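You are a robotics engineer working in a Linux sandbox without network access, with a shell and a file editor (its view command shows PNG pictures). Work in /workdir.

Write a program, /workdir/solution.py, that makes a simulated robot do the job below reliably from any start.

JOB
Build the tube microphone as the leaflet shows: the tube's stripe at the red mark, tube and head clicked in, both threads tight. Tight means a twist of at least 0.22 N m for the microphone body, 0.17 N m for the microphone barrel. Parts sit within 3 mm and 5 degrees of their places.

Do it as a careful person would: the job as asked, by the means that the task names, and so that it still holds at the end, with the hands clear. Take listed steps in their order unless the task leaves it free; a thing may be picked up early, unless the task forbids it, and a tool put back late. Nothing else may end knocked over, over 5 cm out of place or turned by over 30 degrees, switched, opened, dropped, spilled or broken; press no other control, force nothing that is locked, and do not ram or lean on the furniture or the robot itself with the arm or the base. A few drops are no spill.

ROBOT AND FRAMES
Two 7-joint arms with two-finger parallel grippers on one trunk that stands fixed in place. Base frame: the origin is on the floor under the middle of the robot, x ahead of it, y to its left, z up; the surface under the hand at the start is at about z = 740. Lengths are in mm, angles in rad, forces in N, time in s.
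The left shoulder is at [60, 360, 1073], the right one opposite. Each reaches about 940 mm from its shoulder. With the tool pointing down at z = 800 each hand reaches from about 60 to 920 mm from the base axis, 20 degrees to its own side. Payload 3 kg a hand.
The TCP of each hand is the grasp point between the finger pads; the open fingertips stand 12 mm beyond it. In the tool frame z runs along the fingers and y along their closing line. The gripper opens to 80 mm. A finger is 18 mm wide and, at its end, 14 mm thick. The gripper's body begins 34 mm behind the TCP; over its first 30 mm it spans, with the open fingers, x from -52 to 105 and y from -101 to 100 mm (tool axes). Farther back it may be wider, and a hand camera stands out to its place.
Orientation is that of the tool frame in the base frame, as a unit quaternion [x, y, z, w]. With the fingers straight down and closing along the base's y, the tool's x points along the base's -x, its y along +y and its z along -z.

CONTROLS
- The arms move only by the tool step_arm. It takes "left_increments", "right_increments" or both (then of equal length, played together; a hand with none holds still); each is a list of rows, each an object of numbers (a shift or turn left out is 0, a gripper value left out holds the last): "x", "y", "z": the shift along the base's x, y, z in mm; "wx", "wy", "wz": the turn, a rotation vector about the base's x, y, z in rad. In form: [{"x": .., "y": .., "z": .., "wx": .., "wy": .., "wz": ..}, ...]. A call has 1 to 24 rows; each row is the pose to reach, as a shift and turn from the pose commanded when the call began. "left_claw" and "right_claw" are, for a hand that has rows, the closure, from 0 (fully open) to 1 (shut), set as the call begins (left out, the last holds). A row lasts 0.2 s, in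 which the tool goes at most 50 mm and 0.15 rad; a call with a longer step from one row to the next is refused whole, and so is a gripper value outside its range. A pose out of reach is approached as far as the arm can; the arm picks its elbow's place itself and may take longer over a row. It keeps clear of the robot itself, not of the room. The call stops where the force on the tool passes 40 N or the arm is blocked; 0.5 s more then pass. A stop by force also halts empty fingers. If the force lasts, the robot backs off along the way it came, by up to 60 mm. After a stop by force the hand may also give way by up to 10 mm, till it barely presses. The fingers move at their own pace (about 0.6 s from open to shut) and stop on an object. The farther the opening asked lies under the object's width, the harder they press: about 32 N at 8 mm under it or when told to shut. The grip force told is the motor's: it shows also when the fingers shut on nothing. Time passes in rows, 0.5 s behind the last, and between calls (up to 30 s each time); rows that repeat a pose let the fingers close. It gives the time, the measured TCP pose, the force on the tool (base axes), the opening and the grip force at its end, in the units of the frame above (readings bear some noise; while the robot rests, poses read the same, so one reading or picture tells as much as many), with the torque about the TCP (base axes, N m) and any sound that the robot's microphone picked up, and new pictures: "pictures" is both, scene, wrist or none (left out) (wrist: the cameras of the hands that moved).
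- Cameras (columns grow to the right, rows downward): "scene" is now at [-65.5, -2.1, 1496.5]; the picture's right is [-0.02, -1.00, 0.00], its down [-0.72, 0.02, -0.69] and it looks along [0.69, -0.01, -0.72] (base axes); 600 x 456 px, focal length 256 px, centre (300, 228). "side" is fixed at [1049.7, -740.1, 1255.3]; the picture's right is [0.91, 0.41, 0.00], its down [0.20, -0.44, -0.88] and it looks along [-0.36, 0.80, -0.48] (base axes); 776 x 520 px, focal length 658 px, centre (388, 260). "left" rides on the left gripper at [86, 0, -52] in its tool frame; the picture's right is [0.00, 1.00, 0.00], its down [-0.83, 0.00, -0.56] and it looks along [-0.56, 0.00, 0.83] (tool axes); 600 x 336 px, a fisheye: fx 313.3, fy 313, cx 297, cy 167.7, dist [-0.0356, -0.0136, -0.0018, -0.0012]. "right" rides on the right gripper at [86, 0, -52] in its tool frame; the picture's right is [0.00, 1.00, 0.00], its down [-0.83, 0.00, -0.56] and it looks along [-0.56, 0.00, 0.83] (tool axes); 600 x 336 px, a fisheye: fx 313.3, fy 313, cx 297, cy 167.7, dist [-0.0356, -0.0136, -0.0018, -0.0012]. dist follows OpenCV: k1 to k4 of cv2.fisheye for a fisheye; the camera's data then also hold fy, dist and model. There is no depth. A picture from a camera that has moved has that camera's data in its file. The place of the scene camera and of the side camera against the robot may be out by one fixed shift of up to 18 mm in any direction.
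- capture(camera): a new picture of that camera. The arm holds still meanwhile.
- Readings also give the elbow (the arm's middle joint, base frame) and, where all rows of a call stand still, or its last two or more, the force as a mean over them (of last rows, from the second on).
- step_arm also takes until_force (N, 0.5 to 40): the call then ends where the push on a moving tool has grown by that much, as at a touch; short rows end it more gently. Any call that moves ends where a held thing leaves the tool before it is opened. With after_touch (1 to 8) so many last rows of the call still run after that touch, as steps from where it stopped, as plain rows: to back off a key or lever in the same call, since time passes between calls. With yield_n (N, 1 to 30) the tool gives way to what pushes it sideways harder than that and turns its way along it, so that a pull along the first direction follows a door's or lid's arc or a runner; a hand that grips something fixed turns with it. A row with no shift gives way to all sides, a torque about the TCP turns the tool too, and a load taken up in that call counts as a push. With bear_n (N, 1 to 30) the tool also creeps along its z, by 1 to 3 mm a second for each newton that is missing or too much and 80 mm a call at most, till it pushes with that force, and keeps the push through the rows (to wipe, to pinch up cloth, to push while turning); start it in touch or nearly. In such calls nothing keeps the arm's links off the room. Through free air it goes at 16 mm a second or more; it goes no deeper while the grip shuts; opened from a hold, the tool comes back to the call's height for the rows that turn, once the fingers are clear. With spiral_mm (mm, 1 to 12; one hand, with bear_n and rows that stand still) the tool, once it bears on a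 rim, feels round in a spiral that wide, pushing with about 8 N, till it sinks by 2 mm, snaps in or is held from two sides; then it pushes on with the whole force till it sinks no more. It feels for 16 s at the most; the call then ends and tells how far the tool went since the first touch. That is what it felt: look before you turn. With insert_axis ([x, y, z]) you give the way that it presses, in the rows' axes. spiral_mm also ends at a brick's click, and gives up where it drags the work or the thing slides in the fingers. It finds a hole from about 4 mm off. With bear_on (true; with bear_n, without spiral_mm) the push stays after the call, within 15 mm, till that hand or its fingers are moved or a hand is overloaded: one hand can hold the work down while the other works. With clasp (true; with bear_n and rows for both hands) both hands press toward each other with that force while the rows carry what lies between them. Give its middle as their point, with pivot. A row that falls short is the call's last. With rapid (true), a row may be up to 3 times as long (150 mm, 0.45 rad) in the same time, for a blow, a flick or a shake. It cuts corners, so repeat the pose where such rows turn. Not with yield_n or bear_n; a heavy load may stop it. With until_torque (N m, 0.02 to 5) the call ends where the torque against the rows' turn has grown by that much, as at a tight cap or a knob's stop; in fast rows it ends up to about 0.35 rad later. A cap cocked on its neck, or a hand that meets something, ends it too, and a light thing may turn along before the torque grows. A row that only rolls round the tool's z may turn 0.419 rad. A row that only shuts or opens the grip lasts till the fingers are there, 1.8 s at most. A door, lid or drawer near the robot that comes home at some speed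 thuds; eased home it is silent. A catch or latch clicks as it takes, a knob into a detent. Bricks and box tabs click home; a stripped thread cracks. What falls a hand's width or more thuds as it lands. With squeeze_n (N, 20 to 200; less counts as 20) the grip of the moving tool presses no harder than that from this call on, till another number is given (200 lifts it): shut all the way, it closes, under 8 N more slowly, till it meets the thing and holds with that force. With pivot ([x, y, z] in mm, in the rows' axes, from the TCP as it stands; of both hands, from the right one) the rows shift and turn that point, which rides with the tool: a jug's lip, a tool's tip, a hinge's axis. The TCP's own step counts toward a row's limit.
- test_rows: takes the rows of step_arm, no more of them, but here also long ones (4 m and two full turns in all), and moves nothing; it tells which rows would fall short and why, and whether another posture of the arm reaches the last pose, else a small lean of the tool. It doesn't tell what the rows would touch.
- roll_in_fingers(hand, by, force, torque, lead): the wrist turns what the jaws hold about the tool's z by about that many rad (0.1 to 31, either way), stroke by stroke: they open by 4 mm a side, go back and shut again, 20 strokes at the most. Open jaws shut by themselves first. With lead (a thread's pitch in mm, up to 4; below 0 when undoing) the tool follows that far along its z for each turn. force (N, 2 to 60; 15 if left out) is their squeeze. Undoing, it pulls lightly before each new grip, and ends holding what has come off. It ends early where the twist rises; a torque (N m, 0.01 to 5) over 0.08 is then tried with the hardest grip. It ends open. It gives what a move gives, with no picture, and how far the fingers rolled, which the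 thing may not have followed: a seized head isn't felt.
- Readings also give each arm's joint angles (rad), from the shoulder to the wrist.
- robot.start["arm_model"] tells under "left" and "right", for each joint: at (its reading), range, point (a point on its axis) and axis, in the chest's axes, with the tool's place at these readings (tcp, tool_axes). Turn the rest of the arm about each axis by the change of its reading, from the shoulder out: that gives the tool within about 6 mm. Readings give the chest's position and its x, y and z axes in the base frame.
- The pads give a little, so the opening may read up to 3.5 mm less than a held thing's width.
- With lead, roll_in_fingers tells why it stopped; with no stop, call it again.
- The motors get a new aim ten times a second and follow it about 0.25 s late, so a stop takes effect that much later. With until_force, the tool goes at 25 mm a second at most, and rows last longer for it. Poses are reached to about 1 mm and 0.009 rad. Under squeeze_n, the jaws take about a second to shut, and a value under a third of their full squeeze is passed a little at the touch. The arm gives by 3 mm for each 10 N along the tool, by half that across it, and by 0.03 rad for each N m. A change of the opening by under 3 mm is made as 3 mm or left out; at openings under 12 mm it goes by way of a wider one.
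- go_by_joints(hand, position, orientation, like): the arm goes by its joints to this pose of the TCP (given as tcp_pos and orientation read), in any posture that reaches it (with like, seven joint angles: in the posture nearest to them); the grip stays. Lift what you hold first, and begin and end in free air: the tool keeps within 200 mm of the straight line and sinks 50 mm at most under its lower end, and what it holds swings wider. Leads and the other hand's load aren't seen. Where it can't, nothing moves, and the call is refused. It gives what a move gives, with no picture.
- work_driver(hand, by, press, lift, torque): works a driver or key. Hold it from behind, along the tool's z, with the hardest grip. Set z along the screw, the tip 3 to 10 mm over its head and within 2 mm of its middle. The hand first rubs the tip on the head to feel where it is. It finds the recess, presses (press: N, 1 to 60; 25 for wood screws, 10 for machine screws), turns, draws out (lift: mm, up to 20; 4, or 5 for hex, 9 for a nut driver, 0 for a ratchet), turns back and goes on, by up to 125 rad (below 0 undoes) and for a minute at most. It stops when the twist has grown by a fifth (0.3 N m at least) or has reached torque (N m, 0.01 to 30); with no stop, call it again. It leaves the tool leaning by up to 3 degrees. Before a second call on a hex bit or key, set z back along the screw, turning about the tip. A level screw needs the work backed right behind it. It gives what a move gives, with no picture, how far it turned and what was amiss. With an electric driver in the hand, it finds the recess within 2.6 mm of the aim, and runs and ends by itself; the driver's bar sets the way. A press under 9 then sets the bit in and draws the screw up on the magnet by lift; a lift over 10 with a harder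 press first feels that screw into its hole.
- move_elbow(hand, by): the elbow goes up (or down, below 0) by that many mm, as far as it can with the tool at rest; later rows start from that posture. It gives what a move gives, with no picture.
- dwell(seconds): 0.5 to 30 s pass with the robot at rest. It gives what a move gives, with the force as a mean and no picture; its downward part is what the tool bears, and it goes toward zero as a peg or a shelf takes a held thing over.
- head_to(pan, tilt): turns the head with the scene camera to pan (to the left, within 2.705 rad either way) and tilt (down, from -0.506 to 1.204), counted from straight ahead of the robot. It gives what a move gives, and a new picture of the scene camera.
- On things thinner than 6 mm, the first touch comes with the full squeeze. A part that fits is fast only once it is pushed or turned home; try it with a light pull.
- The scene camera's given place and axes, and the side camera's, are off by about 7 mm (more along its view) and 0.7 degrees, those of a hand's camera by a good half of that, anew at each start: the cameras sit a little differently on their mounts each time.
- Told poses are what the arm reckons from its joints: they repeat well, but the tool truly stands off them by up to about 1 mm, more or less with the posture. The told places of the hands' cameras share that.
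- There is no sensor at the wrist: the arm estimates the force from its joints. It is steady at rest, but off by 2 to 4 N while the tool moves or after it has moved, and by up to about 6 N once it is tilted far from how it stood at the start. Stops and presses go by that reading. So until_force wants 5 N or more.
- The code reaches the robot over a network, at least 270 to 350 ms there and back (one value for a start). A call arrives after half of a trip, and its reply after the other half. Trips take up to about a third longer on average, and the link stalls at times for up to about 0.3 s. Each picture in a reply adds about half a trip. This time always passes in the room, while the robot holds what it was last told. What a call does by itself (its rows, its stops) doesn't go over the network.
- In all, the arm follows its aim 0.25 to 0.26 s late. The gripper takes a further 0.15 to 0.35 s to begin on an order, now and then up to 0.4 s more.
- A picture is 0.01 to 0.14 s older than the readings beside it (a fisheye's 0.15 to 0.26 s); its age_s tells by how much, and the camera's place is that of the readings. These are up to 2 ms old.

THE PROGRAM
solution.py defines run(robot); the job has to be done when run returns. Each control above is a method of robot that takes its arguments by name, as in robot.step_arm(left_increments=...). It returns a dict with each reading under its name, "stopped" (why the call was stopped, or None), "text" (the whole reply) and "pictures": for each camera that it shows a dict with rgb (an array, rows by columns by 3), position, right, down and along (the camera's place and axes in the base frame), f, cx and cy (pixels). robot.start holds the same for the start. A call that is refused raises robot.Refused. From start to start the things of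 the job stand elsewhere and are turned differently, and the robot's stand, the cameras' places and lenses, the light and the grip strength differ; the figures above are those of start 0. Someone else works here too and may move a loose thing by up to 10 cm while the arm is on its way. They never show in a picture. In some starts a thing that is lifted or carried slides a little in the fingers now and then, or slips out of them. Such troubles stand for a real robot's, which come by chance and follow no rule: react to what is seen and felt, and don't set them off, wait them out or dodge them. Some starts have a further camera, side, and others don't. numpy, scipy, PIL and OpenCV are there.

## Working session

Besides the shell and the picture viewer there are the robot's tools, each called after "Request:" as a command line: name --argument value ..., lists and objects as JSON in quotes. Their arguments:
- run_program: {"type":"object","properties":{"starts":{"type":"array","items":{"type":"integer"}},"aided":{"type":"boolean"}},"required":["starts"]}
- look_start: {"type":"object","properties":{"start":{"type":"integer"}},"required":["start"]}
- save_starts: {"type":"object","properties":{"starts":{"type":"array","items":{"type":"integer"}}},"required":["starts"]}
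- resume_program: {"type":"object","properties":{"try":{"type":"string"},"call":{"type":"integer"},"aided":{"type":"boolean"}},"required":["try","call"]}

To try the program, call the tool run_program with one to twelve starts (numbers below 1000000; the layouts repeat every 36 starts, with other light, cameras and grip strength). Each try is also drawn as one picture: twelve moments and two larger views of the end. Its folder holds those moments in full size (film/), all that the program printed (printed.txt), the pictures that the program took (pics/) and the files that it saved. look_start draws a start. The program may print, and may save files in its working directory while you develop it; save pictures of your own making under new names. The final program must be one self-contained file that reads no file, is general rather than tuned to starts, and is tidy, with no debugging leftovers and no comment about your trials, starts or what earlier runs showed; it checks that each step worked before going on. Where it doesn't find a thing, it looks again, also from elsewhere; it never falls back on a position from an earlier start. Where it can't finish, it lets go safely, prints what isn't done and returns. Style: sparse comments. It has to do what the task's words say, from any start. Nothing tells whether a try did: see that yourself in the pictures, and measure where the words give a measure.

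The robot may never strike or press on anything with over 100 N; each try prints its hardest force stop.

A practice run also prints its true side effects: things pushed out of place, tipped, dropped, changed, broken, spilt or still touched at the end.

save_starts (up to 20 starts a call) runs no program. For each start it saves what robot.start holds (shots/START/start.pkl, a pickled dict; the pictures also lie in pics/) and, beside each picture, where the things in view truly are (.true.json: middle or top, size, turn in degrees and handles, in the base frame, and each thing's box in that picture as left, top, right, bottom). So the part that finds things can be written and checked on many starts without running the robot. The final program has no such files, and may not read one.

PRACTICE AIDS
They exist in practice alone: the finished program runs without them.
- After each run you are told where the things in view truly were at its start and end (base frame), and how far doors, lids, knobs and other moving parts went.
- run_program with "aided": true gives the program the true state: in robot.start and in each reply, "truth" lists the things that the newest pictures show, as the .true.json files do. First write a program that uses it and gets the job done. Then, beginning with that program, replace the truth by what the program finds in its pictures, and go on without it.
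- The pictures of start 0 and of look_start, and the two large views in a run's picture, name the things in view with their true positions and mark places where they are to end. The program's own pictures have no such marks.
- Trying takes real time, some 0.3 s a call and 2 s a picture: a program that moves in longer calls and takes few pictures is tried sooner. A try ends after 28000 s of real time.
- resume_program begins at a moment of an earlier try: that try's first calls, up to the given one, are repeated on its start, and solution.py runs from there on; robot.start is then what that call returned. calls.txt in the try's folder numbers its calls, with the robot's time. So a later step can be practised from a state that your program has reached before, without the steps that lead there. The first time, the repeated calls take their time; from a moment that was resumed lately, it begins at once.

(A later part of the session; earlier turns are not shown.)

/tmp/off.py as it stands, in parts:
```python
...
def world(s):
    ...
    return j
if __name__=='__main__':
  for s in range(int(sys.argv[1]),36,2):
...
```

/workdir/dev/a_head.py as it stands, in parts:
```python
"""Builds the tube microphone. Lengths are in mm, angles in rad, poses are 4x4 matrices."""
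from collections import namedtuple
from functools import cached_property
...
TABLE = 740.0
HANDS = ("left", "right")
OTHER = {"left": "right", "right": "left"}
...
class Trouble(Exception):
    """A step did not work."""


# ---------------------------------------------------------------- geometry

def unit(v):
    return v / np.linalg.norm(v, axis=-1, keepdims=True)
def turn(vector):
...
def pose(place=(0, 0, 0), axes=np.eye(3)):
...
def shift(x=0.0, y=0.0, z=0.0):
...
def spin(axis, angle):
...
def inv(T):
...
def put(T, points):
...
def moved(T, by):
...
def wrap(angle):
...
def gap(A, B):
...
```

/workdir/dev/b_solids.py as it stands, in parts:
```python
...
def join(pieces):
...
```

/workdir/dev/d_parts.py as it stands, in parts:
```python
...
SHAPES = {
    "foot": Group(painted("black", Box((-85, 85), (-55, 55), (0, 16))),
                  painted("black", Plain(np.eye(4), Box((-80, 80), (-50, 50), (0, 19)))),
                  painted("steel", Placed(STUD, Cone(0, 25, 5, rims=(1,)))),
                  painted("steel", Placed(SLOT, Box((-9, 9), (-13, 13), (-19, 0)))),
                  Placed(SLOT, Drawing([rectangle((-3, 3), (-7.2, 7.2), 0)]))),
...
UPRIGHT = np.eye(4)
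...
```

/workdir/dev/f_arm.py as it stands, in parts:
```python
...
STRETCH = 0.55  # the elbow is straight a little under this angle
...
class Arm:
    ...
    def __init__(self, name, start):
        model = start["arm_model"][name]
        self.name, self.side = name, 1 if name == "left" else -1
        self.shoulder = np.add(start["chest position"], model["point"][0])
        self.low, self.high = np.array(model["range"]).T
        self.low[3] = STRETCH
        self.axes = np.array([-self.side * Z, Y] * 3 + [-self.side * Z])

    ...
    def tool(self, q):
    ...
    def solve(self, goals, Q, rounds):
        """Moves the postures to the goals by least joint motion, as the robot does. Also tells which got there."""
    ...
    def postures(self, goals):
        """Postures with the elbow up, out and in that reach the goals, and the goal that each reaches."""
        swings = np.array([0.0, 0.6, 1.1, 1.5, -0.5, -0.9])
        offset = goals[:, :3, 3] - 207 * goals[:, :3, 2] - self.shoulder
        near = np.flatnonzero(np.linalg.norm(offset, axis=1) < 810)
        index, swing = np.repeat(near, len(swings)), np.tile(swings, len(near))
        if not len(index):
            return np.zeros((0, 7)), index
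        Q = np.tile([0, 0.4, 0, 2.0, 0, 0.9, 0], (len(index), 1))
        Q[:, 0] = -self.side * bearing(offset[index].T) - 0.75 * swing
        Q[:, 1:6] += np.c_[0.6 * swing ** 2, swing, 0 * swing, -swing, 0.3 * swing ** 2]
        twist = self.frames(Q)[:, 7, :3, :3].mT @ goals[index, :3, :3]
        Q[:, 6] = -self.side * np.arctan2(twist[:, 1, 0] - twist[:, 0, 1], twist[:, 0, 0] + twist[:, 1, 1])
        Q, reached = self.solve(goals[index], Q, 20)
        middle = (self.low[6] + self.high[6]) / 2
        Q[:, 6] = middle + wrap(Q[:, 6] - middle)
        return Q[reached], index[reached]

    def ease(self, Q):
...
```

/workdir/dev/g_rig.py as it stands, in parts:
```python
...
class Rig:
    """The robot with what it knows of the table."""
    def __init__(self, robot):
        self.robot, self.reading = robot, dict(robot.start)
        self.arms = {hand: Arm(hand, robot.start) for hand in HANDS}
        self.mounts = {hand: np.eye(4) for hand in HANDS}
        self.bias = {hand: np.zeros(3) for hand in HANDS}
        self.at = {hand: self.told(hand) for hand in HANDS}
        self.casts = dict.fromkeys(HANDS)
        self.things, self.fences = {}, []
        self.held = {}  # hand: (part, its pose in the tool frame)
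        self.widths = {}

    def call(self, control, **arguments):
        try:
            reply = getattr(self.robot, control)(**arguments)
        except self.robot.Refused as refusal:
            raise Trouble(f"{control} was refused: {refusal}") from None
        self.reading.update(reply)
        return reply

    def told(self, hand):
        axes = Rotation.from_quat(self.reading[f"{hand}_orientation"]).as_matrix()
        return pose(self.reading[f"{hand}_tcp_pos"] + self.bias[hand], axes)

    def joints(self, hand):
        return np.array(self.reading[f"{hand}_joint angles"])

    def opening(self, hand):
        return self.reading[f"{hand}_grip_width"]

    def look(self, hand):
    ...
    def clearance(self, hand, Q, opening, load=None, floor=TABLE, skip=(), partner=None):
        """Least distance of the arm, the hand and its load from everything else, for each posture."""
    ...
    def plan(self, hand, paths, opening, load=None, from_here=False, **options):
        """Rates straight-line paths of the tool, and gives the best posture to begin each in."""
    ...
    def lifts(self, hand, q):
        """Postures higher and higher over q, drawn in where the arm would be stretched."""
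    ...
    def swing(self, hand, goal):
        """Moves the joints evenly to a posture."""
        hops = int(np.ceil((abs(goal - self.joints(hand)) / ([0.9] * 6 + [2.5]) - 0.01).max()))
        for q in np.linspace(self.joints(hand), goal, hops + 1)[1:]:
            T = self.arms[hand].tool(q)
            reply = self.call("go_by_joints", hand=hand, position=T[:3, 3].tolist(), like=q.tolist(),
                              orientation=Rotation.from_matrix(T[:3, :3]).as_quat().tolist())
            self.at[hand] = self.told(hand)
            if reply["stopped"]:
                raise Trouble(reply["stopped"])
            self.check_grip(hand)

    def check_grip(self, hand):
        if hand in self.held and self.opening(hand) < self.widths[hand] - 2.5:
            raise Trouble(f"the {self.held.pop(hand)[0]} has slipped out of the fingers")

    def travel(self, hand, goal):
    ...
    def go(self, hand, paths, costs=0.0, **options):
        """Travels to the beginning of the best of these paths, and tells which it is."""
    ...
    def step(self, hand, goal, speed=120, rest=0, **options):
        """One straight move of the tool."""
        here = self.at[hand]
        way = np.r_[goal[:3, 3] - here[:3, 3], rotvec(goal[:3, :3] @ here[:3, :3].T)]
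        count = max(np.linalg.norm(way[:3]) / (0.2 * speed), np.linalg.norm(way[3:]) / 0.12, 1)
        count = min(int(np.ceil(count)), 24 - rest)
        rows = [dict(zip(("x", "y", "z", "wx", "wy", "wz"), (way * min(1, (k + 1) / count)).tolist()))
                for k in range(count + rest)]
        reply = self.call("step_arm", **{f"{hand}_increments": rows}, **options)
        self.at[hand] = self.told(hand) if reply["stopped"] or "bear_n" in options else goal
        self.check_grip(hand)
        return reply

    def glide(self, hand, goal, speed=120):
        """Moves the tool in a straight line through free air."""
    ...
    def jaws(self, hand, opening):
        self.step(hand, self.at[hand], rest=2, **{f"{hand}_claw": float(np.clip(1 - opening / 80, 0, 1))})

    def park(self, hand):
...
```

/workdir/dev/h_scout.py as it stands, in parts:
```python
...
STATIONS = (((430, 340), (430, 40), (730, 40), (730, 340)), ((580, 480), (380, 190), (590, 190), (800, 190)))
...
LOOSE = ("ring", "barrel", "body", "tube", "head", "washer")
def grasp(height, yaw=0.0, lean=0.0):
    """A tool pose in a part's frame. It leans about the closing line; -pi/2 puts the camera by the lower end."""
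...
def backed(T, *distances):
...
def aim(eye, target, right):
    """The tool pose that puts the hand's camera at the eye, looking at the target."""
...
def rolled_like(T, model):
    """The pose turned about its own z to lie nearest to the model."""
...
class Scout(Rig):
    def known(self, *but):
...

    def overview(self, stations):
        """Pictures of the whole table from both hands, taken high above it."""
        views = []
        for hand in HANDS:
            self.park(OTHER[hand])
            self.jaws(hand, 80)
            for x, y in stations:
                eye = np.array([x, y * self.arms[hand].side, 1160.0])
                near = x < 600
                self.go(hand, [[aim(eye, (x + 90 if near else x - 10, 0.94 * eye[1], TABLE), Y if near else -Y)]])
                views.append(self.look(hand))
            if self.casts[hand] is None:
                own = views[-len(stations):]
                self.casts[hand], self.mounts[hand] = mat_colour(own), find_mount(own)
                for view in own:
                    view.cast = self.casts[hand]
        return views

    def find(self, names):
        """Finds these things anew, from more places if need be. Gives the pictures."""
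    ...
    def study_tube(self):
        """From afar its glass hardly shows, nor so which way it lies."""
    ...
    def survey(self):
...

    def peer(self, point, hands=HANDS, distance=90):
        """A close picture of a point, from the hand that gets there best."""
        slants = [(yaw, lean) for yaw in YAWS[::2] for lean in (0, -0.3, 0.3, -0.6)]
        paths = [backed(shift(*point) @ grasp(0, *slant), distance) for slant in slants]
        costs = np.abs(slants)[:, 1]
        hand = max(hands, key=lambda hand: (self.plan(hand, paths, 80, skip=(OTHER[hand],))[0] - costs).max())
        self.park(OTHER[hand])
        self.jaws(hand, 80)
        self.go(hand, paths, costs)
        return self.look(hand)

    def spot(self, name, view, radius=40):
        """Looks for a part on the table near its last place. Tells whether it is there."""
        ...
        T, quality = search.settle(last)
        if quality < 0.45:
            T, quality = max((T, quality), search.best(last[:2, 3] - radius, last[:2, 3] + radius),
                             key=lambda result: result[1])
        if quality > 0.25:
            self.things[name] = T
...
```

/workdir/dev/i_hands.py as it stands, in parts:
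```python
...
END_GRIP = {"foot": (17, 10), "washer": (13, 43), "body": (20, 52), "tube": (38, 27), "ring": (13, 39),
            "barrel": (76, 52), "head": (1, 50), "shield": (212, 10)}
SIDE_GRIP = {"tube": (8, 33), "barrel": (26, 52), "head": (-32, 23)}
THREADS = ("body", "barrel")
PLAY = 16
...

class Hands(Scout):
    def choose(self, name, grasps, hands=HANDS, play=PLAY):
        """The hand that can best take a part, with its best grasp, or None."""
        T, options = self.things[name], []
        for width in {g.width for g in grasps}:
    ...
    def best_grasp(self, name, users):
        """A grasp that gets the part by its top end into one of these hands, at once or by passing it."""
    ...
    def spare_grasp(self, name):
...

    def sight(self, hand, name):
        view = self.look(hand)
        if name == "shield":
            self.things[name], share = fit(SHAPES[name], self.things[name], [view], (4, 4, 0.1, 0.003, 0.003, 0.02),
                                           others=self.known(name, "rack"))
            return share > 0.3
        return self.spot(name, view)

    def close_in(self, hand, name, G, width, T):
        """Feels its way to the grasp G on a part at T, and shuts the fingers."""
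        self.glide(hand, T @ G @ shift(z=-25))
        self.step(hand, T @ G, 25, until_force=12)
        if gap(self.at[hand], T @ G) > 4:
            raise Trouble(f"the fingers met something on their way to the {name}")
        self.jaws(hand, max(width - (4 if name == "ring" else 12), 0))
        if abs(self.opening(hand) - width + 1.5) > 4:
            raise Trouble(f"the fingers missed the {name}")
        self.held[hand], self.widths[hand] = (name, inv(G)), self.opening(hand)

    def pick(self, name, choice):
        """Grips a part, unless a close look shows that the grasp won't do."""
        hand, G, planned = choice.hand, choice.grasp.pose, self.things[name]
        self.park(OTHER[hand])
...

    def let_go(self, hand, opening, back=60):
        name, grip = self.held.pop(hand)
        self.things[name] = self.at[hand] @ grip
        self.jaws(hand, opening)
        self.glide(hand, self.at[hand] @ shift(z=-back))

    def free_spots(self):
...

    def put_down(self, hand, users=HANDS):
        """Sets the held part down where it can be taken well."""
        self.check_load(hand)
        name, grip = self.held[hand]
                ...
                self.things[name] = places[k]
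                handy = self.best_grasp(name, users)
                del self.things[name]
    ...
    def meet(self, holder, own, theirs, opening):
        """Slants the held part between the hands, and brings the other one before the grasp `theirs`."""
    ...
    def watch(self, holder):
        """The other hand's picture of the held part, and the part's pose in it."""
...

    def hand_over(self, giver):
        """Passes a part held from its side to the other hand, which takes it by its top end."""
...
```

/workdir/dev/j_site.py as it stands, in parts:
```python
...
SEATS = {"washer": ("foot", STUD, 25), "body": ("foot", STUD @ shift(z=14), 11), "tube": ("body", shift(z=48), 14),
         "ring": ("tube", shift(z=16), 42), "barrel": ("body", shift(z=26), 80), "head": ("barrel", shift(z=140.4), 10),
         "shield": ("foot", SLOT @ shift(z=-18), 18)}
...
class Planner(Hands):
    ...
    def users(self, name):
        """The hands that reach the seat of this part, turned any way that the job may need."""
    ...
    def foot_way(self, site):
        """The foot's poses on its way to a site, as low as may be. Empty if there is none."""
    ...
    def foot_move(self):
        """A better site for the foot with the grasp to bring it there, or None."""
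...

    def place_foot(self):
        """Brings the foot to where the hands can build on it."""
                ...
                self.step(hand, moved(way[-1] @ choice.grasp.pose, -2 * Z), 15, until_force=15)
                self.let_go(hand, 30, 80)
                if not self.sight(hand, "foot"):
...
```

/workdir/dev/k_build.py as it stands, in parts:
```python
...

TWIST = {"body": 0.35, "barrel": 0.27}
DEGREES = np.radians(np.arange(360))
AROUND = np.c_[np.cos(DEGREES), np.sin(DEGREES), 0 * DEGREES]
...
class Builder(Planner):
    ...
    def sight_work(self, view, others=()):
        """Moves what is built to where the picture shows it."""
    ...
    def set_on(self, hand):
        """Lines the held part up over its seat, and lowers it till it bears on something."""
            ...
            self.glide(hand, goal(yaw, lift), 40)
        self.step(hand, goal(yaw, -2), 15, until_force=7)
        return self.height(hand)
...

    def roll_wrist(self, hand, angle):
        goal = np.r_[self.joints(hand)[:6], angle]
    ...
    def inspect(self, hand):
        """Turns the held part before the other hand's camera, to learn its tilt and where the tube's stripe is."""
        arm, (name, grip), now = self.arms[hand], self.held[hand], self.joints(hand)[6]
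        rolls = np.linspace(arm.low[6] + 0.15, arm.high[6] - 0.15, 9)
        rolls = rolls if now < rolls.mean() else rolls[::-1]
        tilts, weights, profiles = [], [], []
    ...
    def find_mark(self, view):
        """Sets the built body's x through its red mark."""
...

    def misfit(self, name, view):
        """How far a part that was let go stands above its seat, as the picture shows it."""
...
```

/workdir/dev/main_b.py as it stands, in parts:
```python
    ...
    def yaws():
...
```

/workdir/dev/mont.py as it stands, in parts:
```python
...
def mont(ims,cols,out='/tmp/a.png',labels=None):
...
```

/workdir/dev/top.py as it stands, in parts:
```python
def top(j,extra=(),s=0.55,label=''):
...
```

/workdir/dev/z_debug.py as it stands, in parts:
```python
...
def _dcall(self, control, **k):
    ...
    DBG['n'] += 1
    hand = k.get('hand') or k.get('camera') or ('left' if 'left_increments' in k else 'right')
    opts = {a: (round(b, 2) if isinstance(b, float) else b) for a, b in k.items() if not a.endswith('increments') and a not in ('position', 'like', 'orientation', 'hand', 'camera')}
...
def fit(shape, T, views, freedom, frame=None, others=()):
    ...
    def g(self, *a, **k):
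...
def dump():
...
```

```bash
cd /workdir/dev; python3 - <<'E'
# ---- rig
s=open('g_rig.py').read()
s=s.replace('''        self.widths = {}
''','''        self.widths, self.snapped = {}, False
''')
s=s.replace('''        self.reading.update(reply)
        return reply
''','''        self.reading.update(reply)
        self.snapped |= "snap" in str(reply.get("heard"))
        return reply
''')
s=s.replace('''        if hand in self.held and self.opening(hand) < self.widths[hand] - 2.5:
            raise Trouble(f"the {self.held.pop(hand)[0]} has slipped out of the fingers")
''','''        if hand in self.held and self.opening(hand) < self.widths[hand] - 2.5:
            raise Trouble(f"the {self.held.pop(hand)[0]} has slipped out of the fingers")
''')
s=s.replace('''        self.snapped |= "snap" in str(reply.get("heard"))''','''        self.snapped |= bool(re.search("heard:.*(snap|click)", reply["text"]))''')
open('g_rig.py','w').write(s)
s=open('a_head.py').read()
s=s.replace('from collections','import re\nfrom collections')
open('a_head.py','w').write(s)

# ---- scout
s=open('h_scout.py').read()
s=s.replace('''        for hand in HANDS:
            self.park(OTHER[hand])
            self.jaws(hand, 80)
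            for x, y in stations:
                eye = np.array([x, y * self.arms[hand].side, 1160.0])
                near = x < 600
                self.go(hand, [[aim(eye, (x + 90 if near else x - 10, 0.94 * eye[1], TABLE), Y if near else -Y)]])
                views.append(self.look(hand))
''','''        for hand in self.empty_hands():
            self.park(OTHER[hand])
            for x, y in stations:
                eye = np.array([x, y * self.arms[hand].side, 1160.0])
                near = x < 600
                self.go(hand, [[aim(eye, (x + 90 if near else x - 10, 0.94 * eye[1], TABLE), Y if near else -Y)]])
                self.jaws(hand, 80)
                views.append(self.look(hand))
''')
s=s.replace('''    def overview(self''','''    def empty_hands(self):
        return [hand for hand in HANDS if hand not in self.held]

    def overview(self''')
s=s.replace('''    def peer(self, point, hands=HANDS, distance=90):''','''    def peer(self, point, distance=90):''')
s=s.replace('''        hand = max(hands, key=lambda hand: (self.plan(hand, paths, 80, skip=(OTHER[hand],))[0] - costs).max())
        self.park(OTHER[hand])
''','''        hand = max(self.empty_hands(), key=lambda hand: (self.plan(hand, paths, 80, skip=(OTHER[hand],))[0] - costs).max())
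        self.park(OTHER[hand])
''')
s=s.replace('''    def spot(self, name, view, radius=40):''','''    def spot(self, name, view):''')
s=s.replace('''        if quality < 0.45:
            T, quality = max((T, quality), search.best(last[:2, 3] - radius, last[:2, 3] + radius),
                             key=lambda result: result[1])
''','''        for radius, doubt in ((40, 0.45), (130, 0.3)):
            if quality < doubt:
                T, quality = max((T, quality), search.best(last[:2, 3] - radius, last[:2, 3] + radius),
                                 key=lambda result: result[1])
''')
open('h_scout.py','w').write(s)
s=open('g_rig.py').read()
s=s.replace('''        self.step(hand, self.at[hand], rest=2, **{f"{hand}_claw": float(np.clip(1 - opening / 80, 0, 1))})
''','''        if abs(self.opening(hand) - opening) > 1:
            self.step(hand, self.at[hand], rest=2, **{f"{hand}_claw": float(np.clip(1 - opening / 80, 0, 1))})
''')
open('g_rig.py','w').write(s)

# ---- hands
s=open('i_hands.py').read()
a=s.index('    def sight(self'); b=s.index('    def pick(self')
s=s[:a]+'''    def sight(self, hand, name):
        view, T = self.look(hand), self.things[name]
        if name == "shield" or T[2, 2] > 0.9 and T[2, 3] > TABLE + 10:
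            self.things[name], share = fit(SHAPES[name], T, [view], (4, 4, 0.1, 0.003, 0.003, 0.02),
                                           others=self.known(name, "rack"))
            return share > 0.3
        return self.spot(name, view)

    def close_in(self, hand, name, G, width, T):
        """Feels its way to the grasp G on a part at T, and shuts the fingers. Draws back if that fails."""
        opening = self.opening(hand)
        self.glide(hand, T @ G @ shift(z=-25))
        self.step(hand, T @ G, 25, until_force=12)
        if gap(self.at[hand], T @ G) < 4:
            self.jaws(hand, max(width - (4 if name == "ring" else 12), 0))
        if abs(self.opening(hand) - width + 1.5) > 4:
            self.jaws(hand, opening)
            self.glide(hand, T @ G @ shift(z=-80))
            raise Trouble(f"the fingers didn't get hold of the {name}")
        self.held[hand], self.widths[hand] = (name, inv(G)), self.opening(hand)

'''+s[b:]
a=s.index('    def hand_over(self')
s=s[:a]+'''    def face(self, holder):
        """Brings the other hand before the free end of the held part. Gives its grasp and width there."""
        name, grip = self.held[holder]
        end, side = (grasp(END_GRIP[name][0], np.pi), END_GRIP[name][1]), (grasp(SIDE_GRIP[name][0], 0, -np.pi / 2), SIDE_GRIP[name][1])
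        own, theirs = (end, side) if grip[2, 2] < -0.7 else (side, end)
        self.meet(holder, own[0], theirs[0], theirs[1] + PLAY)
        return theirs

    def hand_over(self, giver):
        """Passes a part that is held from its side to the other hand's grip on its top end, or the other way."""
        taker, name = OTHER[giver], self.held[giver][0]
        G, width = self.face(giver)
        for _ in range(2):
            _, T = self.watch(giver)
            self.glide(taker, T @ G @ shift(z=-50))
        self.close_in(taker, name, G, width, T)
        del self.held[giver]
        self.jaws(giver, 80)
        self.glide(giver, self.at[giver] @ shift(z=-80))

    def take(self, name, users):
        """Gets a part by its top end into one of these hands, and tells which."""
        for _ in range(10):
            hand = next(iter(self.held), None)
            if hand and self.makeshift:
                self.put_down(hand, users)
            elif hand and self.held[hand][1][2, 2] > -0.7:
                self.hand_over(hand)
            elif hand:
                return hand
            elif name not in self.things:
                raise Trouble(f"the {name} isn't to be seen")
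            else:
                best = self.best_grasp(name, users)
                choice, self.makeshift = best or self.spare_grasp(name), not best
                if not choice:
                    break
                if self.pick(name, choice) and not self.entered(choice.hand):
                    self.glide(choice.hand, moved(self.at[choice.hand], 40 * Z), 60)
        raise Trouble(f"no hand can take the {name}")
'''
open('i_hands.py','w').write(s)
E
sed -n '/def put_down/,/def meet/p' i_hands.py >/dev/null; cat k_build.py | sed -n 28,60p
```

```text
    """A glint stays put while the tube turns, so the stripe is what all pictures agree on."""
    profiles = np.ma.array(profiles)
    return peak((profiles.min(0) + np.ma.median(profiles, 0)).filled(0) / 2)


class Builder(Planner):
    def __init__(self, robot):
        super().__init__(robot)
        self.built = ["foot"]

    def sight_work(self, view, others=()):
        """Moves what is built to where the picture shows it."""
        foot = self.things["foot"]
        work = Group(*[Placed(inv(foot) @ self.things[name], solid) for name in self.built for solid in SHAPES[name].solids])
        T, share = fit(work, foot, [view], (3, 3, 0.3, 1e-4, 1e-4, 0.02), others=[*others, *self.known(*self.built)])
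        for name in self.built:
            self.things[name] = T @ inv(foot) @ self.things[name]
        return share

    def set_on(self, hand):
        """Lines the held part up over its seat, and lowers it till it bears on something."""
        name, grip = self.held[hand]
        entry = SEATS[name][2]
        yaws = {"tube": (0,), "shield": (0, np.pi)}.get(name, YAWS)
        goal = lambda yaw, lift: moved(self.seat(name) @ spin(Z, yaw) @ inv(self.held[hand][1]), lift * Z)
        self.park(OTHER[hand])
        paths = [[goal(yaw, lift) for lift in (entry + 30, entry, 0)] for yaw in yaws]
        scores, postures = self.plan(hand, paths, self.widths[hand] + PLAY, skip=(name,))
        if scores.max() == -np.inf:
            raise Trouble(f"the {hand} arm can't set the {name} on")
        yaw = yaws[scores.argmax()]
        self.travel(hand, postures[scores.argmax()])
        for lift in (entry + 12, entry + 5, entry + 5):
```

```bash
cd /workdir/dev; python3 - <<'E'
s=open('i_hands.py').read()
s=s.replace('''                if self.pick(name, choice) and not self.entered(choice.hand):''','''                if self.pick(name, choice):''')
s=s.replace('''class Hands(Scout):
''','''class Hands(Scout):
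    makeshift = False  # whether the held part has to be set down and taken anew

''')
s=s.replace('''    def put_down(self, hand, users=HANDS):
        """Sets the held part down where it can be taken well."""
''','''    def put_down(self, hand, users=None):
        """Sets the held part down, where it can be taken well for these hands."""
''')
s=s.replace("handy = self.best_grasp(name, users)","handy = not users or self.best_grasp(name, users)")
s=s.replace('''                    self.park(OTHER[hand])
                    self.travel(hand, postures[k])
                    self.glide(hand, moved(paths[k][1], 12 * Z))
                    self.step(hand, moved(paths[k][1], -3 * Z), 15, until_force=6)
                    self.let_go(hand, min(self.widths[hand] + PLAY, 80))
                    return
''','''                    self.park(OTHER[hand])
                    self.travel(hand, postures[k])
                    self.glide(hand, moved(paths[k][1], 12 * Z))
                    self.step(hand, moved(paths[k][1], -3 * Z), 15, until_force=6)
                    return self.let_go(hand)
''')
s=s.replace('''    def let_go(self, hand, opening, back=60):
        name, grip = self.held.pop(hand)
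        self.things[name] = self.at[hand] @ grip
        self.jaws(hand, opening)
        self.glide(hand, self.at[hand] @ shift(z=-back))
''','''    def open_up(self, hand):
        name, grip = self.held.pop(hand)
        self.things[name] = self.at[hand] @ grip
        self.jaws(hand, min(self.widths[hand] + PLAY, 80))

    def let_go(self, hand, back=60):
        if hand in self.held:
            self.open_up(hand)
        self.glide(hand, self.at[hand] @ shift(z=-back))
''')
open('i_hands.py','w').write(s)
s=open('j_site.py').read()
s=s.replace('self.let_go(hand, 30, 80)','self.let_go(hand, 80)')
open('j_site.py','w').write(s)

s=open('k_build.py').read()
s=s.replace('''TWIST = {"body": 0.35, "barrel": 0.27}
''','''# How far above its seat a part may stand once it has entered, before it is pushed or screwed home.
ENTERED = {"washer": 4, "body": 8.5, "tube": 5.5, "ring": 5, "barrel": 9, "head": 8, "shield": 4}
CLICKS = ("tube", "head")
TWIST = {"body": 0.35, "barrel": 0.27}
''')
s=s.replace('''        T, share = fit(work, foot, [view], (3, 3, 0.3, 1e-4, 1e-4, 0.02), others=[*others, *self.known(*self.built)])
        for name in self.built:
            self.things[name] = T @ inv(foot) @ self.things[name]
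        return share
''','''        T, share = fit(work, foot, [view], (3, 3, 0.3, 1e-4, 1e-4, 0.02), others=[*others, *self.known(*self.built)])
        if share < 0.2:
            raise Trouble("the foot isn't where it was")
        for name in self.built:
            self.things[name] = T @ inv(foot) @ self.things[name]
''')
s=s.replace('''        """Lines the held part up over its seat, and lowers it till it bears on something."""''','''        """Lines the held part up over its seat, and lowers it till it has entered."""''')
s=s.replace('''        yaw = yaws[scores.argmax()]
        self.travel(hand, postures[scores.argmax()])
''','''        best = np.argmax(scores - (name in THREADS) * 0.1 * abs(postures[:, 6] - self.arms[hand].middle))
        yaw = yaws[best]
        self.travel(hand, postures[best])
''')
a=s.index('        self.step(hand, goal(yaw, -2), 15, until_force=7)'); b=s.index('    def roll_wrist')
s=s[:a]+'''        self.snapped = False
        self.step(hand, goal(yaw, -2), 15, until_force=7)
        if self.height(hand) > ENTERED[name]:
            self.step(hand, self.at[hand], rest=2, bear_n=10, spiral_mm=3, insert_axis=[0, 0, -1])
        if self.height(hand) > ENTERED[name]:
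            self.glide(hand, goal(yaw, entry + 20), 30)
            raise Trouble(f"the {name} doesn't go on")

    def height(self, hand):
        """How far the held part is above its seat."""
        name, grip = self.held[hand]
        return (self.told(hand) @ grip)[2, 3] - self.seat(name)[2, 3]

    def click_in(self, hand):
        name = self.held[hand][0]
        for force in (26, 38):
            if not self.snapped:
                self.step(hand, moved(self.at[hand], -(self.height(hand) + 3 + 0.3 * force) * Z), 4, until_force=force)
        if not self.snapped:
            self.glide(hand, moved(self.at[hand], 35 * Z), 30)
            raise Trouble(f"the {name} doesn't click in")

    def twist(self, hand):
        """Turns the tool on a little, and gives the torque about it."""
        self.step(hand, self.at[hand] @ spin(Z, 0.028), rest=1)
        return self.reading[f"{hand}_moment"][2]

    def tighten(self, hand, width):
        """Tells whether a twist well over the one asked for was reached. Single readings are too noisy for that."""
        arm = self.arms[hand]
        self.glide(hand, self.at[hand] @ spin(Z, min(arm.side * (self.joints(hand)[6] - arm.middle) - 0.6, 0)))
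        idle, twists = np.mean([self.twist(hand) for _ in range(5)]), [0] * 6
        self.jaws(hand, 0)
        tight = False
        while not tight and len(twists) < 46:
            twists.append(self.twist(hand) - idle)
            tight = twists[-1] > 0.7 or min(twists[-2:]) > 0.43 or np.mean(twists[-6:]) > 0.36
        self.jaws(hand, width + PLAY)
        return tight

    def screw_on(self, hand):
        name, grip = self.held.pop(hand)
        self.things[name] = rolled_like(self.seat(name), self.at[hand] @ grip)
        for turns in (2.5, 2.5, 1, 1, 1):
            stopped = self.call("roll_in_fingers", hand=hand, by=2 * np.pi * turns, force=15, torque=TWIST[name], lead=1.5)["stopped"]
            self.at[hand] = self.told(hand)
            if (stopped or turns == 1) and self.tighten(hand, self.widths[hand]):
                return
        self.let_go(hand)
        raise Trouble(f"the {name} doesn't get tight")

'''+s[b:]
s=s.replace('''        arm, (name, grip), now = self.arms[hand], self.held[hand], self.joints(hand)[6]
''','''        if gap(*self.at.values()) > 200:
            self.face(hand)
        arm, (name, grip), now = self.arms[hand], self.held[hand], self.joints(hand)[6]
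''').replace('rolls.mean()','arm.middle')
a=s.index('    def misfit(')
s=s[:a]+'''    def stands_at(self, name, view, spread):
        """How far above its seat the picture shows a part that isn't held; infinite if it isn't there."""
        self.sight_work(view)
        seat = rolled_like(self.seat(name), self.things.get(name, UPRIGHT))
        T, share = fit(SHAPES[name], seat, [view], (0.4, 0.4, spread, 0.01, 0.01, 1e-4), others=self.known(name))
        if share < 0.35:
            return np.inf
        self.things[name] = T
        return T[2, 3] - seat[2, 3]

    def add(self, name):
        """Takes one step of the leaflet, from wherever the part is by now."""
        if name in self.things and gap(self.things[name], self.seat(name)) < ENTERED[name]:
            choice = self.best_grasp(name, HANDS)
            if not choice or not self.pick(name, choice):
                raise Trouble(f"no hand can take hold of the {name} again")
            hand, self.makeshift = choice.hand, False
        else:
            hand = self.take(name, self.users(name))
            if name in SIDE_GRIP:
                self.inspect(hand)
            self.set_on(hand)
        if name in THREADS:
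            self.screw_on(hand)
        elif name in CLICKS:
            self.click_in(hand)
        else:
            self.step(hand, moved(self.at[hand], -8 * Z), 8, until_force=10)
        self.let_go(hand)
        view = self.look(hand)
        if self.stands_at(name, view, 4) > 3.5:
            raise Trouble(f"the {name} doesn't sit in its place")
        if name == "body":
            self.find_mark(view)
        self.built.append(name)

    def regroup(self, name):
        """Finds out where things are after a step that failed."""
        on_foot = {part: inv(self.things["foot"]) @ self.things[part] for part in self.built}
        held = [part for part, _ in self.held.values()]
        lost = [part for part in LOOSE if part not in self.built + held]
        try:
            view = self.peer(put(self.seat(name), END_GRIP[name][0] * Z), 70) if name != "foot" else None
            if view and name not in held and self.stands_at(name, view, SEATS[name][2] / 3 + 2) < np.inf:
                return
        except Trouble:
            view = None
        self.find(lost if view else ["foot", *lost])
        if "foot" not in self.things:
            raise Trouble("the foot isn't to be seen")
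        self.things.update({part: self.things["foot"] @ T for part, T in on_foot.items()})
        self.study_tube()

    def persist(self, name, action):
        for attempt in range(4, -1, -1):
            try:
                return action()
            except Trouble as trouble:
                if not attempt:
                    raise
                print(f"Trying again: {trouble}.")
                self.regroup(name)

    def build(self):
        self.survey()
        self.persist("foot", self.place_foot)
        for name in SEATS:
            self.persist(name, lambda: self.add(name))

    def withdraw(self):
        """Sets down what is still held, and takes the hands away."""
        for hand, (name, grip) in list(self.held.items()):
            if name in SIDE_GRIP and grip[2, 2] < -0.7 and not self.makeshift:
                self.hand_over(hand)
            self.put_down(next(iter(self.held)))
        for hand in HANDS:
            self.park(hand)


def run(robot):
    job = Builder(robot)
    for action in (job.build, job.withdraw):
        try:
            action()
        except Trouble as trouble:
            print(f"Stopped: {trouble}.")
    missing = [name for name in SEATS if name not in job.built]
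    print(f"Not fitted: {', '.join(missing)}." if missing else "The microphone is built.")
'''
open('k_build.py','w').write(s)
s=open('f_arm.py').read()
s=s.replace('''        self.low[3] = STRETCH
''','''        self.low[3], self.middle = STRETCH, (self.low[6] + self.high[6]) / 2
''').replace('''        middle = (self.low[6] + self.high[6]) / 2
        Q[:, 6] = middle + wrap(Q[:, 6] - middle)''','''        Q[:, 6] = self.middle + wrap(Q[:, 6] - self.middle)''')
open('f_arm.py','w').write(s)
E
grep -n "heard" ../runs/015_start83/log.txt | head -3 | cut -c1-400
```

```text
244:[336] t785 step_arm left [0. 0. 0. 0. 0. 0.] {'bear_n': 25, 'spiral_mm': 3, 'insert_axis': [0, 0, -1]} -> [531.3  16.2 938.8] F [-1.7  0.1  2.2] M [0.09 0.06 0.05] w 49.3 38.7  the left tool went since the first touch: [0.3, 2.1, -5.3] heard: snap  stopped in row 3 (left hand): it sank and bears again, or is held from two sides; 
```

```bash
cd /workdir/dev; python3 - <<'E'
s=open('a_head.py').read()
s=s.replace('''    """A step did not work."""
''','''    """A step did not work."""


class FootMoved(Trouble):
    pass
''')
open('a_head.py','w').write(s)
s=open('h_scout.py').read()
s=s.replace('''                self.jaws(hand, 80)
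                views.append''','''                views.append''').replace('''        self.jaws(hand, 80)
        self.go(hand, paths, costs)''','''        self.go(hand, paths, costs)''')
s=s.replace('''        for hand in HANDS:
            self.glide(hand, moved(self.at[hand], max(1110''','''        for hand in HANDS:
            self.jaws(hand, 80)
            self.glide(hand, moved(self.at[hand], max(1110''')
open('h_scout.py','w').write(s)
s=open('j_site.py').read()
a=s.index('    def place_foot(')
s=s[:a]+'''    def carry_foot(self, hand, site):
        G = inv(self.held[hand][1])
        self.things["foot"] = self.at[hand] @ inv(G)
        try:
            for T in self.foot_way(site)[1:-1]:
                self.glide(hand, T @ G, 50)
        finally:
            if hand in self.held:
                self.step(hand, moved(self.at[hand], (TABLE + G[2, 3] - 2 - self.at[hand][2, 3]) * Z), 20, until_force=15)
                self.let_go(hand, 80)
        if not self.sight(hand, "foot"):
            raise Trouble("the foot isn't where it was set down")

    def place_foot(self):
        """Brings the foot to where the hands can build on it."""
        for _ in range(4):
            move = self.foot_move()
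            if not move:
                return
            site, choice = move
            if self.pick("foot", choice):
                self.carry_foot(choice.hand, site)
'''
open('j_site.py','w').write(s)
s=open('k_build.py').read()
s=s.replace('- arm.middle) - 0.6, 0)','- arm.middle) + 1.2, 0)').replace('raise Trouble("the foot isn\'t where it was")','raise FootMoved("the foot isn\'t where it was")')
a=s.index('    def regroup('); b=s.index('    def build(')
s=s[:a]+'''    def find_work(self):
        on_foot = {part: inv(self.things["foot"]) @ self.things[part] for part in self.built}
        last = self.things["foot"]
        self.find(["foot"])
        foot = self.things.setdefault("foot", last)
        self.things.update({part: foot @ T for part, T in on_foot.items()})

    def regroup(self, name, trouble):
        """Finds out where things are after a step that failed."""
        for hand in self.empty_hands():
            path = backed(self.at[hand], 0, 50)
            if self.at[hand][2, 3] < TABLE + 150 and self.plan(hand, [path[1:]], self.opening(hand), from_here=True)[0][0] > -np.inf:
                self.glide(hand, path[1])
        if name == "foot" or isinstance(trouble, FootMoved):
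            self.find_work()
        if self.held:
            return
        if name in SEATS:
            view = self.peer(put(self.seat(name), END_GRIP[name][0] * Z), 70)
            if self.stands_at(name, view, SEATS[name][2] / 3 + 2) < np.inf:
                return
        self.find([part for part in LOOSE if part not in self.built])
        if "tube" not in self.built:
            self.study_tube()

    def persist(self, name, action):
        trouble = None
        for _ in range(6):
            try:
                if trouble:
                    self.regroup(name, trouble)
                return action()
            except Trouble as caught:
                trouble = caught
                print(f"Trouble with the {name}: {trouble}.")
        raise Trouble(f"the {name} couldn't be put in place")

'''+s[b:]
open('k_build.py','w').write(s)
E
cat > mock.py <<'E'
"""mock.py starts... : runs the whole flow kinematically with perfect sight"""
exec(open('/workdir/dev/off.py').read().split("if __name__")[0]); exec(open('/workdir/dev/top.py').read())
import traceback
class Mock(Builder):
    def call(self,control,**k):
        self.ncalls+=1; g=self.reading; stopped=None
        hand=k.get('hand') or ('left' if 'left_increments' in k else 'right'); arm=self.arms[hand]; q=self.joints(hand)
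        if control=='go_by_joints': q=np.array(k['like'])
        elif control=='step_arm':
            T=arm.tool(q)
            for r in k[hand+'_increments']:
                G=pose(T[:3,3]+[r['x'],r['y'],r['z']],turn([r['wx'],r['wy'],r['wz']])@T[:3,:3])
                Q,ok=arm.solve(G,q,20)
                if not ok[0] or arm.ease(Q)[0]<-0.01 : self.notes.append(f'short {sys._getframe(2).f_code.co_name}/{sys._getframe(3).f_code.co_name}'); break
                q=Q[0]
            if hand+'_claw' in k:
                want=80*(1-k[hand+'_claw']); fr=sys._getframe(3)
                g[hand+'_grip_width']=fr.f_locals['width']-1.5 if fr.f_code.co_name=='close_in' else want
            if 'until_force' in k and k['until_force']>20: self.snapped=True
        elif control=='roll_in_fingers': stopped='twist'
        T=arm.tool(q); g[hand+'_joint angles']=q; g[hand+'_tcp_pos']=T[:3,3]; g[hand+'_orientation']=Rotation.from_matrix(T[:3,:3]).as_quat()
        return dict(stopped=stopped,text='')
    def look(self,hand):
        class V: tool=self.at[hand]
        return V
    def sight(self,hand,name): return True
    def check_load(self,hand,view=None): pass
    def sight_work(self,*a): pass
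    def watch(self,h): return None,self.at[h]@self.held[h][1]
    def survey(self):
        for hand in HANDS:
            self.call('go_by_joints',hand=hand,like=self.joints(hand)); self.at[hand]=self.told(hand)
            self.glide(hand, moved(self.at[hand], max(1110 - self.at[hand][2, 3], 0) * Z))
        self.overview(STATIONS[0]); self.study_tube()
    def overview(self,st):
        self.casts=dict.fromkeys(HANDS,0); return super().overview(st)
    def spot(self,*a): return True
    def find(self,names): pass
    def tighten(self,hand,w): return True
    def inspect(self,hand):
        if gap(*self.at.values())>200: self.face(hand)
        name,grip=self.held[hand]; arm=self.arms[hand]; now=self.joints(hand)[6]
        rolls=np.linspace(arm.low[6]+.15,arm.high[6]-.15,9); rolls=rolls if now<arm.middle else rolls[::-1]
        for roll in rolls if name=='tube' else [now+np.pi/2*np.sign(arm.middle-now)]: self.roll_wrist(hand,roll)
        if name=='tube': self.held[hand]=name,grip@spin(Z,RNG.uniform(0,6.3))
    def find_mark(self,v): pass
    def stands_at(self,name,view,spread):
        if sys._getframe(1).f_code.co_name=='regroup': return np.inf
        self.things[name]=self.seat(name); return 0
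    def put_down(self,hand,users=None):
        n=self.held[hand][0]; self.notes.append('fetch '+n); super().put_down(hand,users)
    def carry_foot(self,hand,site): self.notes.append('foot'); super().carry_foot(hand,site)
    def persist(self,name,action):
        try: action()
        except Trouble as e:
            self.notes.append(f'!!{name}: {e}'); cv2.imwrite(f'/tmp/top{self.s:02d}{name}.png',top(self,(),0.4,f'{self.s} {name}'))
            pickle.dump({k:v for k,v in self.__dict__.items() if k not in('robot','arms')},open(f'/tmp/fail{self.s}{name}.pkl','wb'))
            self.held={}
            if name!='foot': self.things[name]=self.seat(name); self.built.append(name)
def mock(s):
    w=world(s); j=Mock(w.robot); j.things=w.things; j.ncalls=0; j.notes=[]; j.s=s
    for n,p in MISSING.get(s,{}).items(): j.things[n]=p
    return j
MISSING={}
RNG=np.random.default_rng(int(os.environ.get('SEED',0)))
if __name__=='__main__':
  for s in map(int,sys.argv[1:]):
    t0=time.time(); j=mock(s); j.notes+=['no '+n for n in SEATS if n not in j.things]
    try: j.build(); j.withdraw()
    except Exception: j.notes.append(traceback.format_exc(-3))
    print(f'{s:2d}',round(time.time()-t0),j.ncalls,' | '.join(j.notes),flush=True)
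E
cat > all.sh <<'E'
#!/bin/bash
# all.sh script [starts...]
f=$1; shift; L=("$@"); [ ${#L[@]} = 0 ] && L=($(seq 0 35))
printf '%s\n' "${L[@]}" | OMP_NUM_THREADS=1 OPENBLAS_NUM_THREADS=1 xargs -P2 -n2 python3 $f | sort -n -s
E
chmod +x all.sh; rm -f /tmp/top*.png; timeout 570 ./all.sh mock.py 11 0 3 5
```

```text
 0 12 280 foot | fetch head
 3 22 258 foot | foot
 5 16 200 fetch head | !!head: there is no room to set the head down
11 7 232 
```

```bash
cd /workdir/dev; rm -f /tmp/top*.png; timeout 570 ./all.sh mock.py
```

```text
 0 11 272 foot | fetch head
 1 10 264 foot
 2 7 235 
 3 23 258 foot | foot
 4 12 233 foot | !!head: no clear way for the left arm
 5 15 200 fetch head | !!head: there is no room to set the head down
 6 7 227 
 7 6 216 
 8 7 230 
 9 8 254 foot
10 7 211 !!head: no clear way for the left arm
11 6 232 
12 8 213 !!head: no clear way for the right arm
13 7 224 
14 6 231 
15 20 274 foot | fetch washer | fetch tube | fetch head | !!head: there is no room to set the head down
16 16 329 foot | fetch washer | fetch ring | fetch head
17 6 244 
18 10 248 foot
19 10 267 foot | fetch barrel
20 17 265 foot
21 8 199 foot | !!tube: no hand can take the tube
22 15 153 !!tube: no hand can take the tube | fetch head | !!head: there is no room to set the head down
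23 6 244 
24 14 272 foot | foot
25 13 202 fetch head | !!head: there is no room to set the head down
26 14 272 foot | fetch barrel
27 7 236 
28 7 230 
29 8 247 foot
30 14 231 foot | fetch tube | fetch head | !!head: there is no room to set the head down | !!shield: no clear way for the left arm
31 7 258 fetch head
32 12 323 foot | fetch body | fetch tube | fetch head
33 6 247 fetch head
34 7 244 fetch tube
35 16 341 foot | foot | foot | foot | fetch body
```

```bash
cd /workdir/dev; cat > /tmp/t3.py <<'E'
exec(open('/workdir/dev/mock.py').read().split("if __name__=='__main__':\n  for s in map")[0])
def load(s,n):
    j=mock(s); j.__dict__.update(pickle.load(open(f'/tmp/fail{s}{n}.pkl','rb'))); return j
def who(j,hand,q,floor=TABLE+40):
    out={}; kept=j.things; f=lambda **k: round(float(j.clearance(hand,[q],j.opening(hand),j.held.get(hand),**k)[0]),1)
    out['all']=f(floor=floor)
    j.things={}; out['none']=f(floor=0,skip=(OTHER[hand],)); out['other']=f(floor=0); out['floor']=f(floor=floor,skip=(OTHER[hand],))
    for n in kept:
        j.things={n:kept[n]}; v=f(floor=0,skip=(OTHER[hand],))
        if v<min(out['none'],20): out[n]=v
    j.things=kept; return out
E
cat > /tmp/t4.py <<'E'
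exec(open('/tmp/t3.py').read())
_r=Rig.route
def route(self,hand,goal):
    try: return _r(self,hand,goal)
    except Trouble:
        print(self.s,hand,[f.name for f in traceback.extract_stack()[-7:-1]],self.held.keys())
        for nm,q in(('here',self.joints(hand)),('goal',goal)):
            print(nm,q,[(self.arms[hand].tool(p)[:3,3].round(),who(self,hand,p)) for p in self.lifts(hand,q)[:2]],len(self.lifts(hand,q)))
        raise
Rig.route=route
for s in(4,10,12):
    j=mock(s); j.build()
E
python3 /tmp/t4.py; python3 - <<'E'
import sys,glob,cv2; sys.path.insert(0,'/workdir/dev'); from mont import *
mont([cv2.imread(f) for f in sorted(glob.glob('/tmp/top*.png'))],3)
E
```

```text
4 left ['add', 'take', 'hand_over', 'face', 'meet', 'travel'] dict_keys(['left'])
here [ 1.12  0.49 -0.92  2.57  1.32  0.38 -1.19] [(array([487., 364., 805.]), {'all': 10.9, 'none': 102.7, 'other': 102.7, 'floor': 10.9, 'leaflet': 19.8, 'shield': 16.7}), (array([487., 364., 855.]), {'all': 9.2, 'none': 103.3, 'other': 103.3, 'floor': 60.9, 'shield': 9.2})] 8
goal [-0.68  1.15  1.1   2.2  -0.09  0.15 -1.48] [(array([570.,  23., 837.]), {'all': -1.7, 'none': 109.1, 'other': 109.1, 'floor': -1.7}), (array([570.,  23., 887.]), {'all': 48.3, 'none': 107.6, 'other': 107.6, 'floor': 48.3})] 7
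10 left ['add', 'take', 'hand_over', 'face', 'meet', 'travel'] dict_keys(['left'])
here [ 0.44  0.3  -0.37  2.56  0.86  0.29 -1.62] [(array([504., 369., 805.]), {'all': 10.9, 'none': 111.9, 'other': 111.9, 'floor': 10.9, 'shield': 16.8}), (array([504., 369., 855.]), {'all': 9.7, 'none': 105.1, 'other': 105.1, 'floor': 61.0, 'shield': 9.7})] 8
goal [-0.13  1.27  1.06  1.59 -0.28  0.27 -1.11] [(array([ 630., -177.,  877.]), {'all': 22.7, 'none': 103.3, 'other': 103.3, 'floor': 38.3}), (array([ 630., -177.,  927.]), {'all': 31.4, 'none': 103.1, 'other': 103.1, 'floor': 88.3})] 7
12 right ['add', 'take', 'hand_over', 'face', 'meet', 'travel'] dict_keys(['right'])
here [-0.74  0.62  0.67  2.46 -0.43 -0.12 -0.58] [(array([ 582., -291.,  805.]), {'all': -2.5, 'none': 101.6, 'other': 101.6, 'floor': 10.9, 'shield': -2.5}), (array([ 582., -291.,  855.]), {'all': -21.1, 'none': 103.1, 'other': 103.1, 'floor': 60.9, 'shield': -21.1})] 8
goal [-0.26  1.35  1.04  1.34  0.28  1.06 -1.92] [(array([641.,  79., 877.]), {'all': 7.2, 'none': 106.3, 'other': 106.3, 'floor': 7.2}), (array([641.,  79., 927.]), {'all': 57.2, 'none': 103.7, 'other': 103.7, 'floor': 57.2})] 7
```

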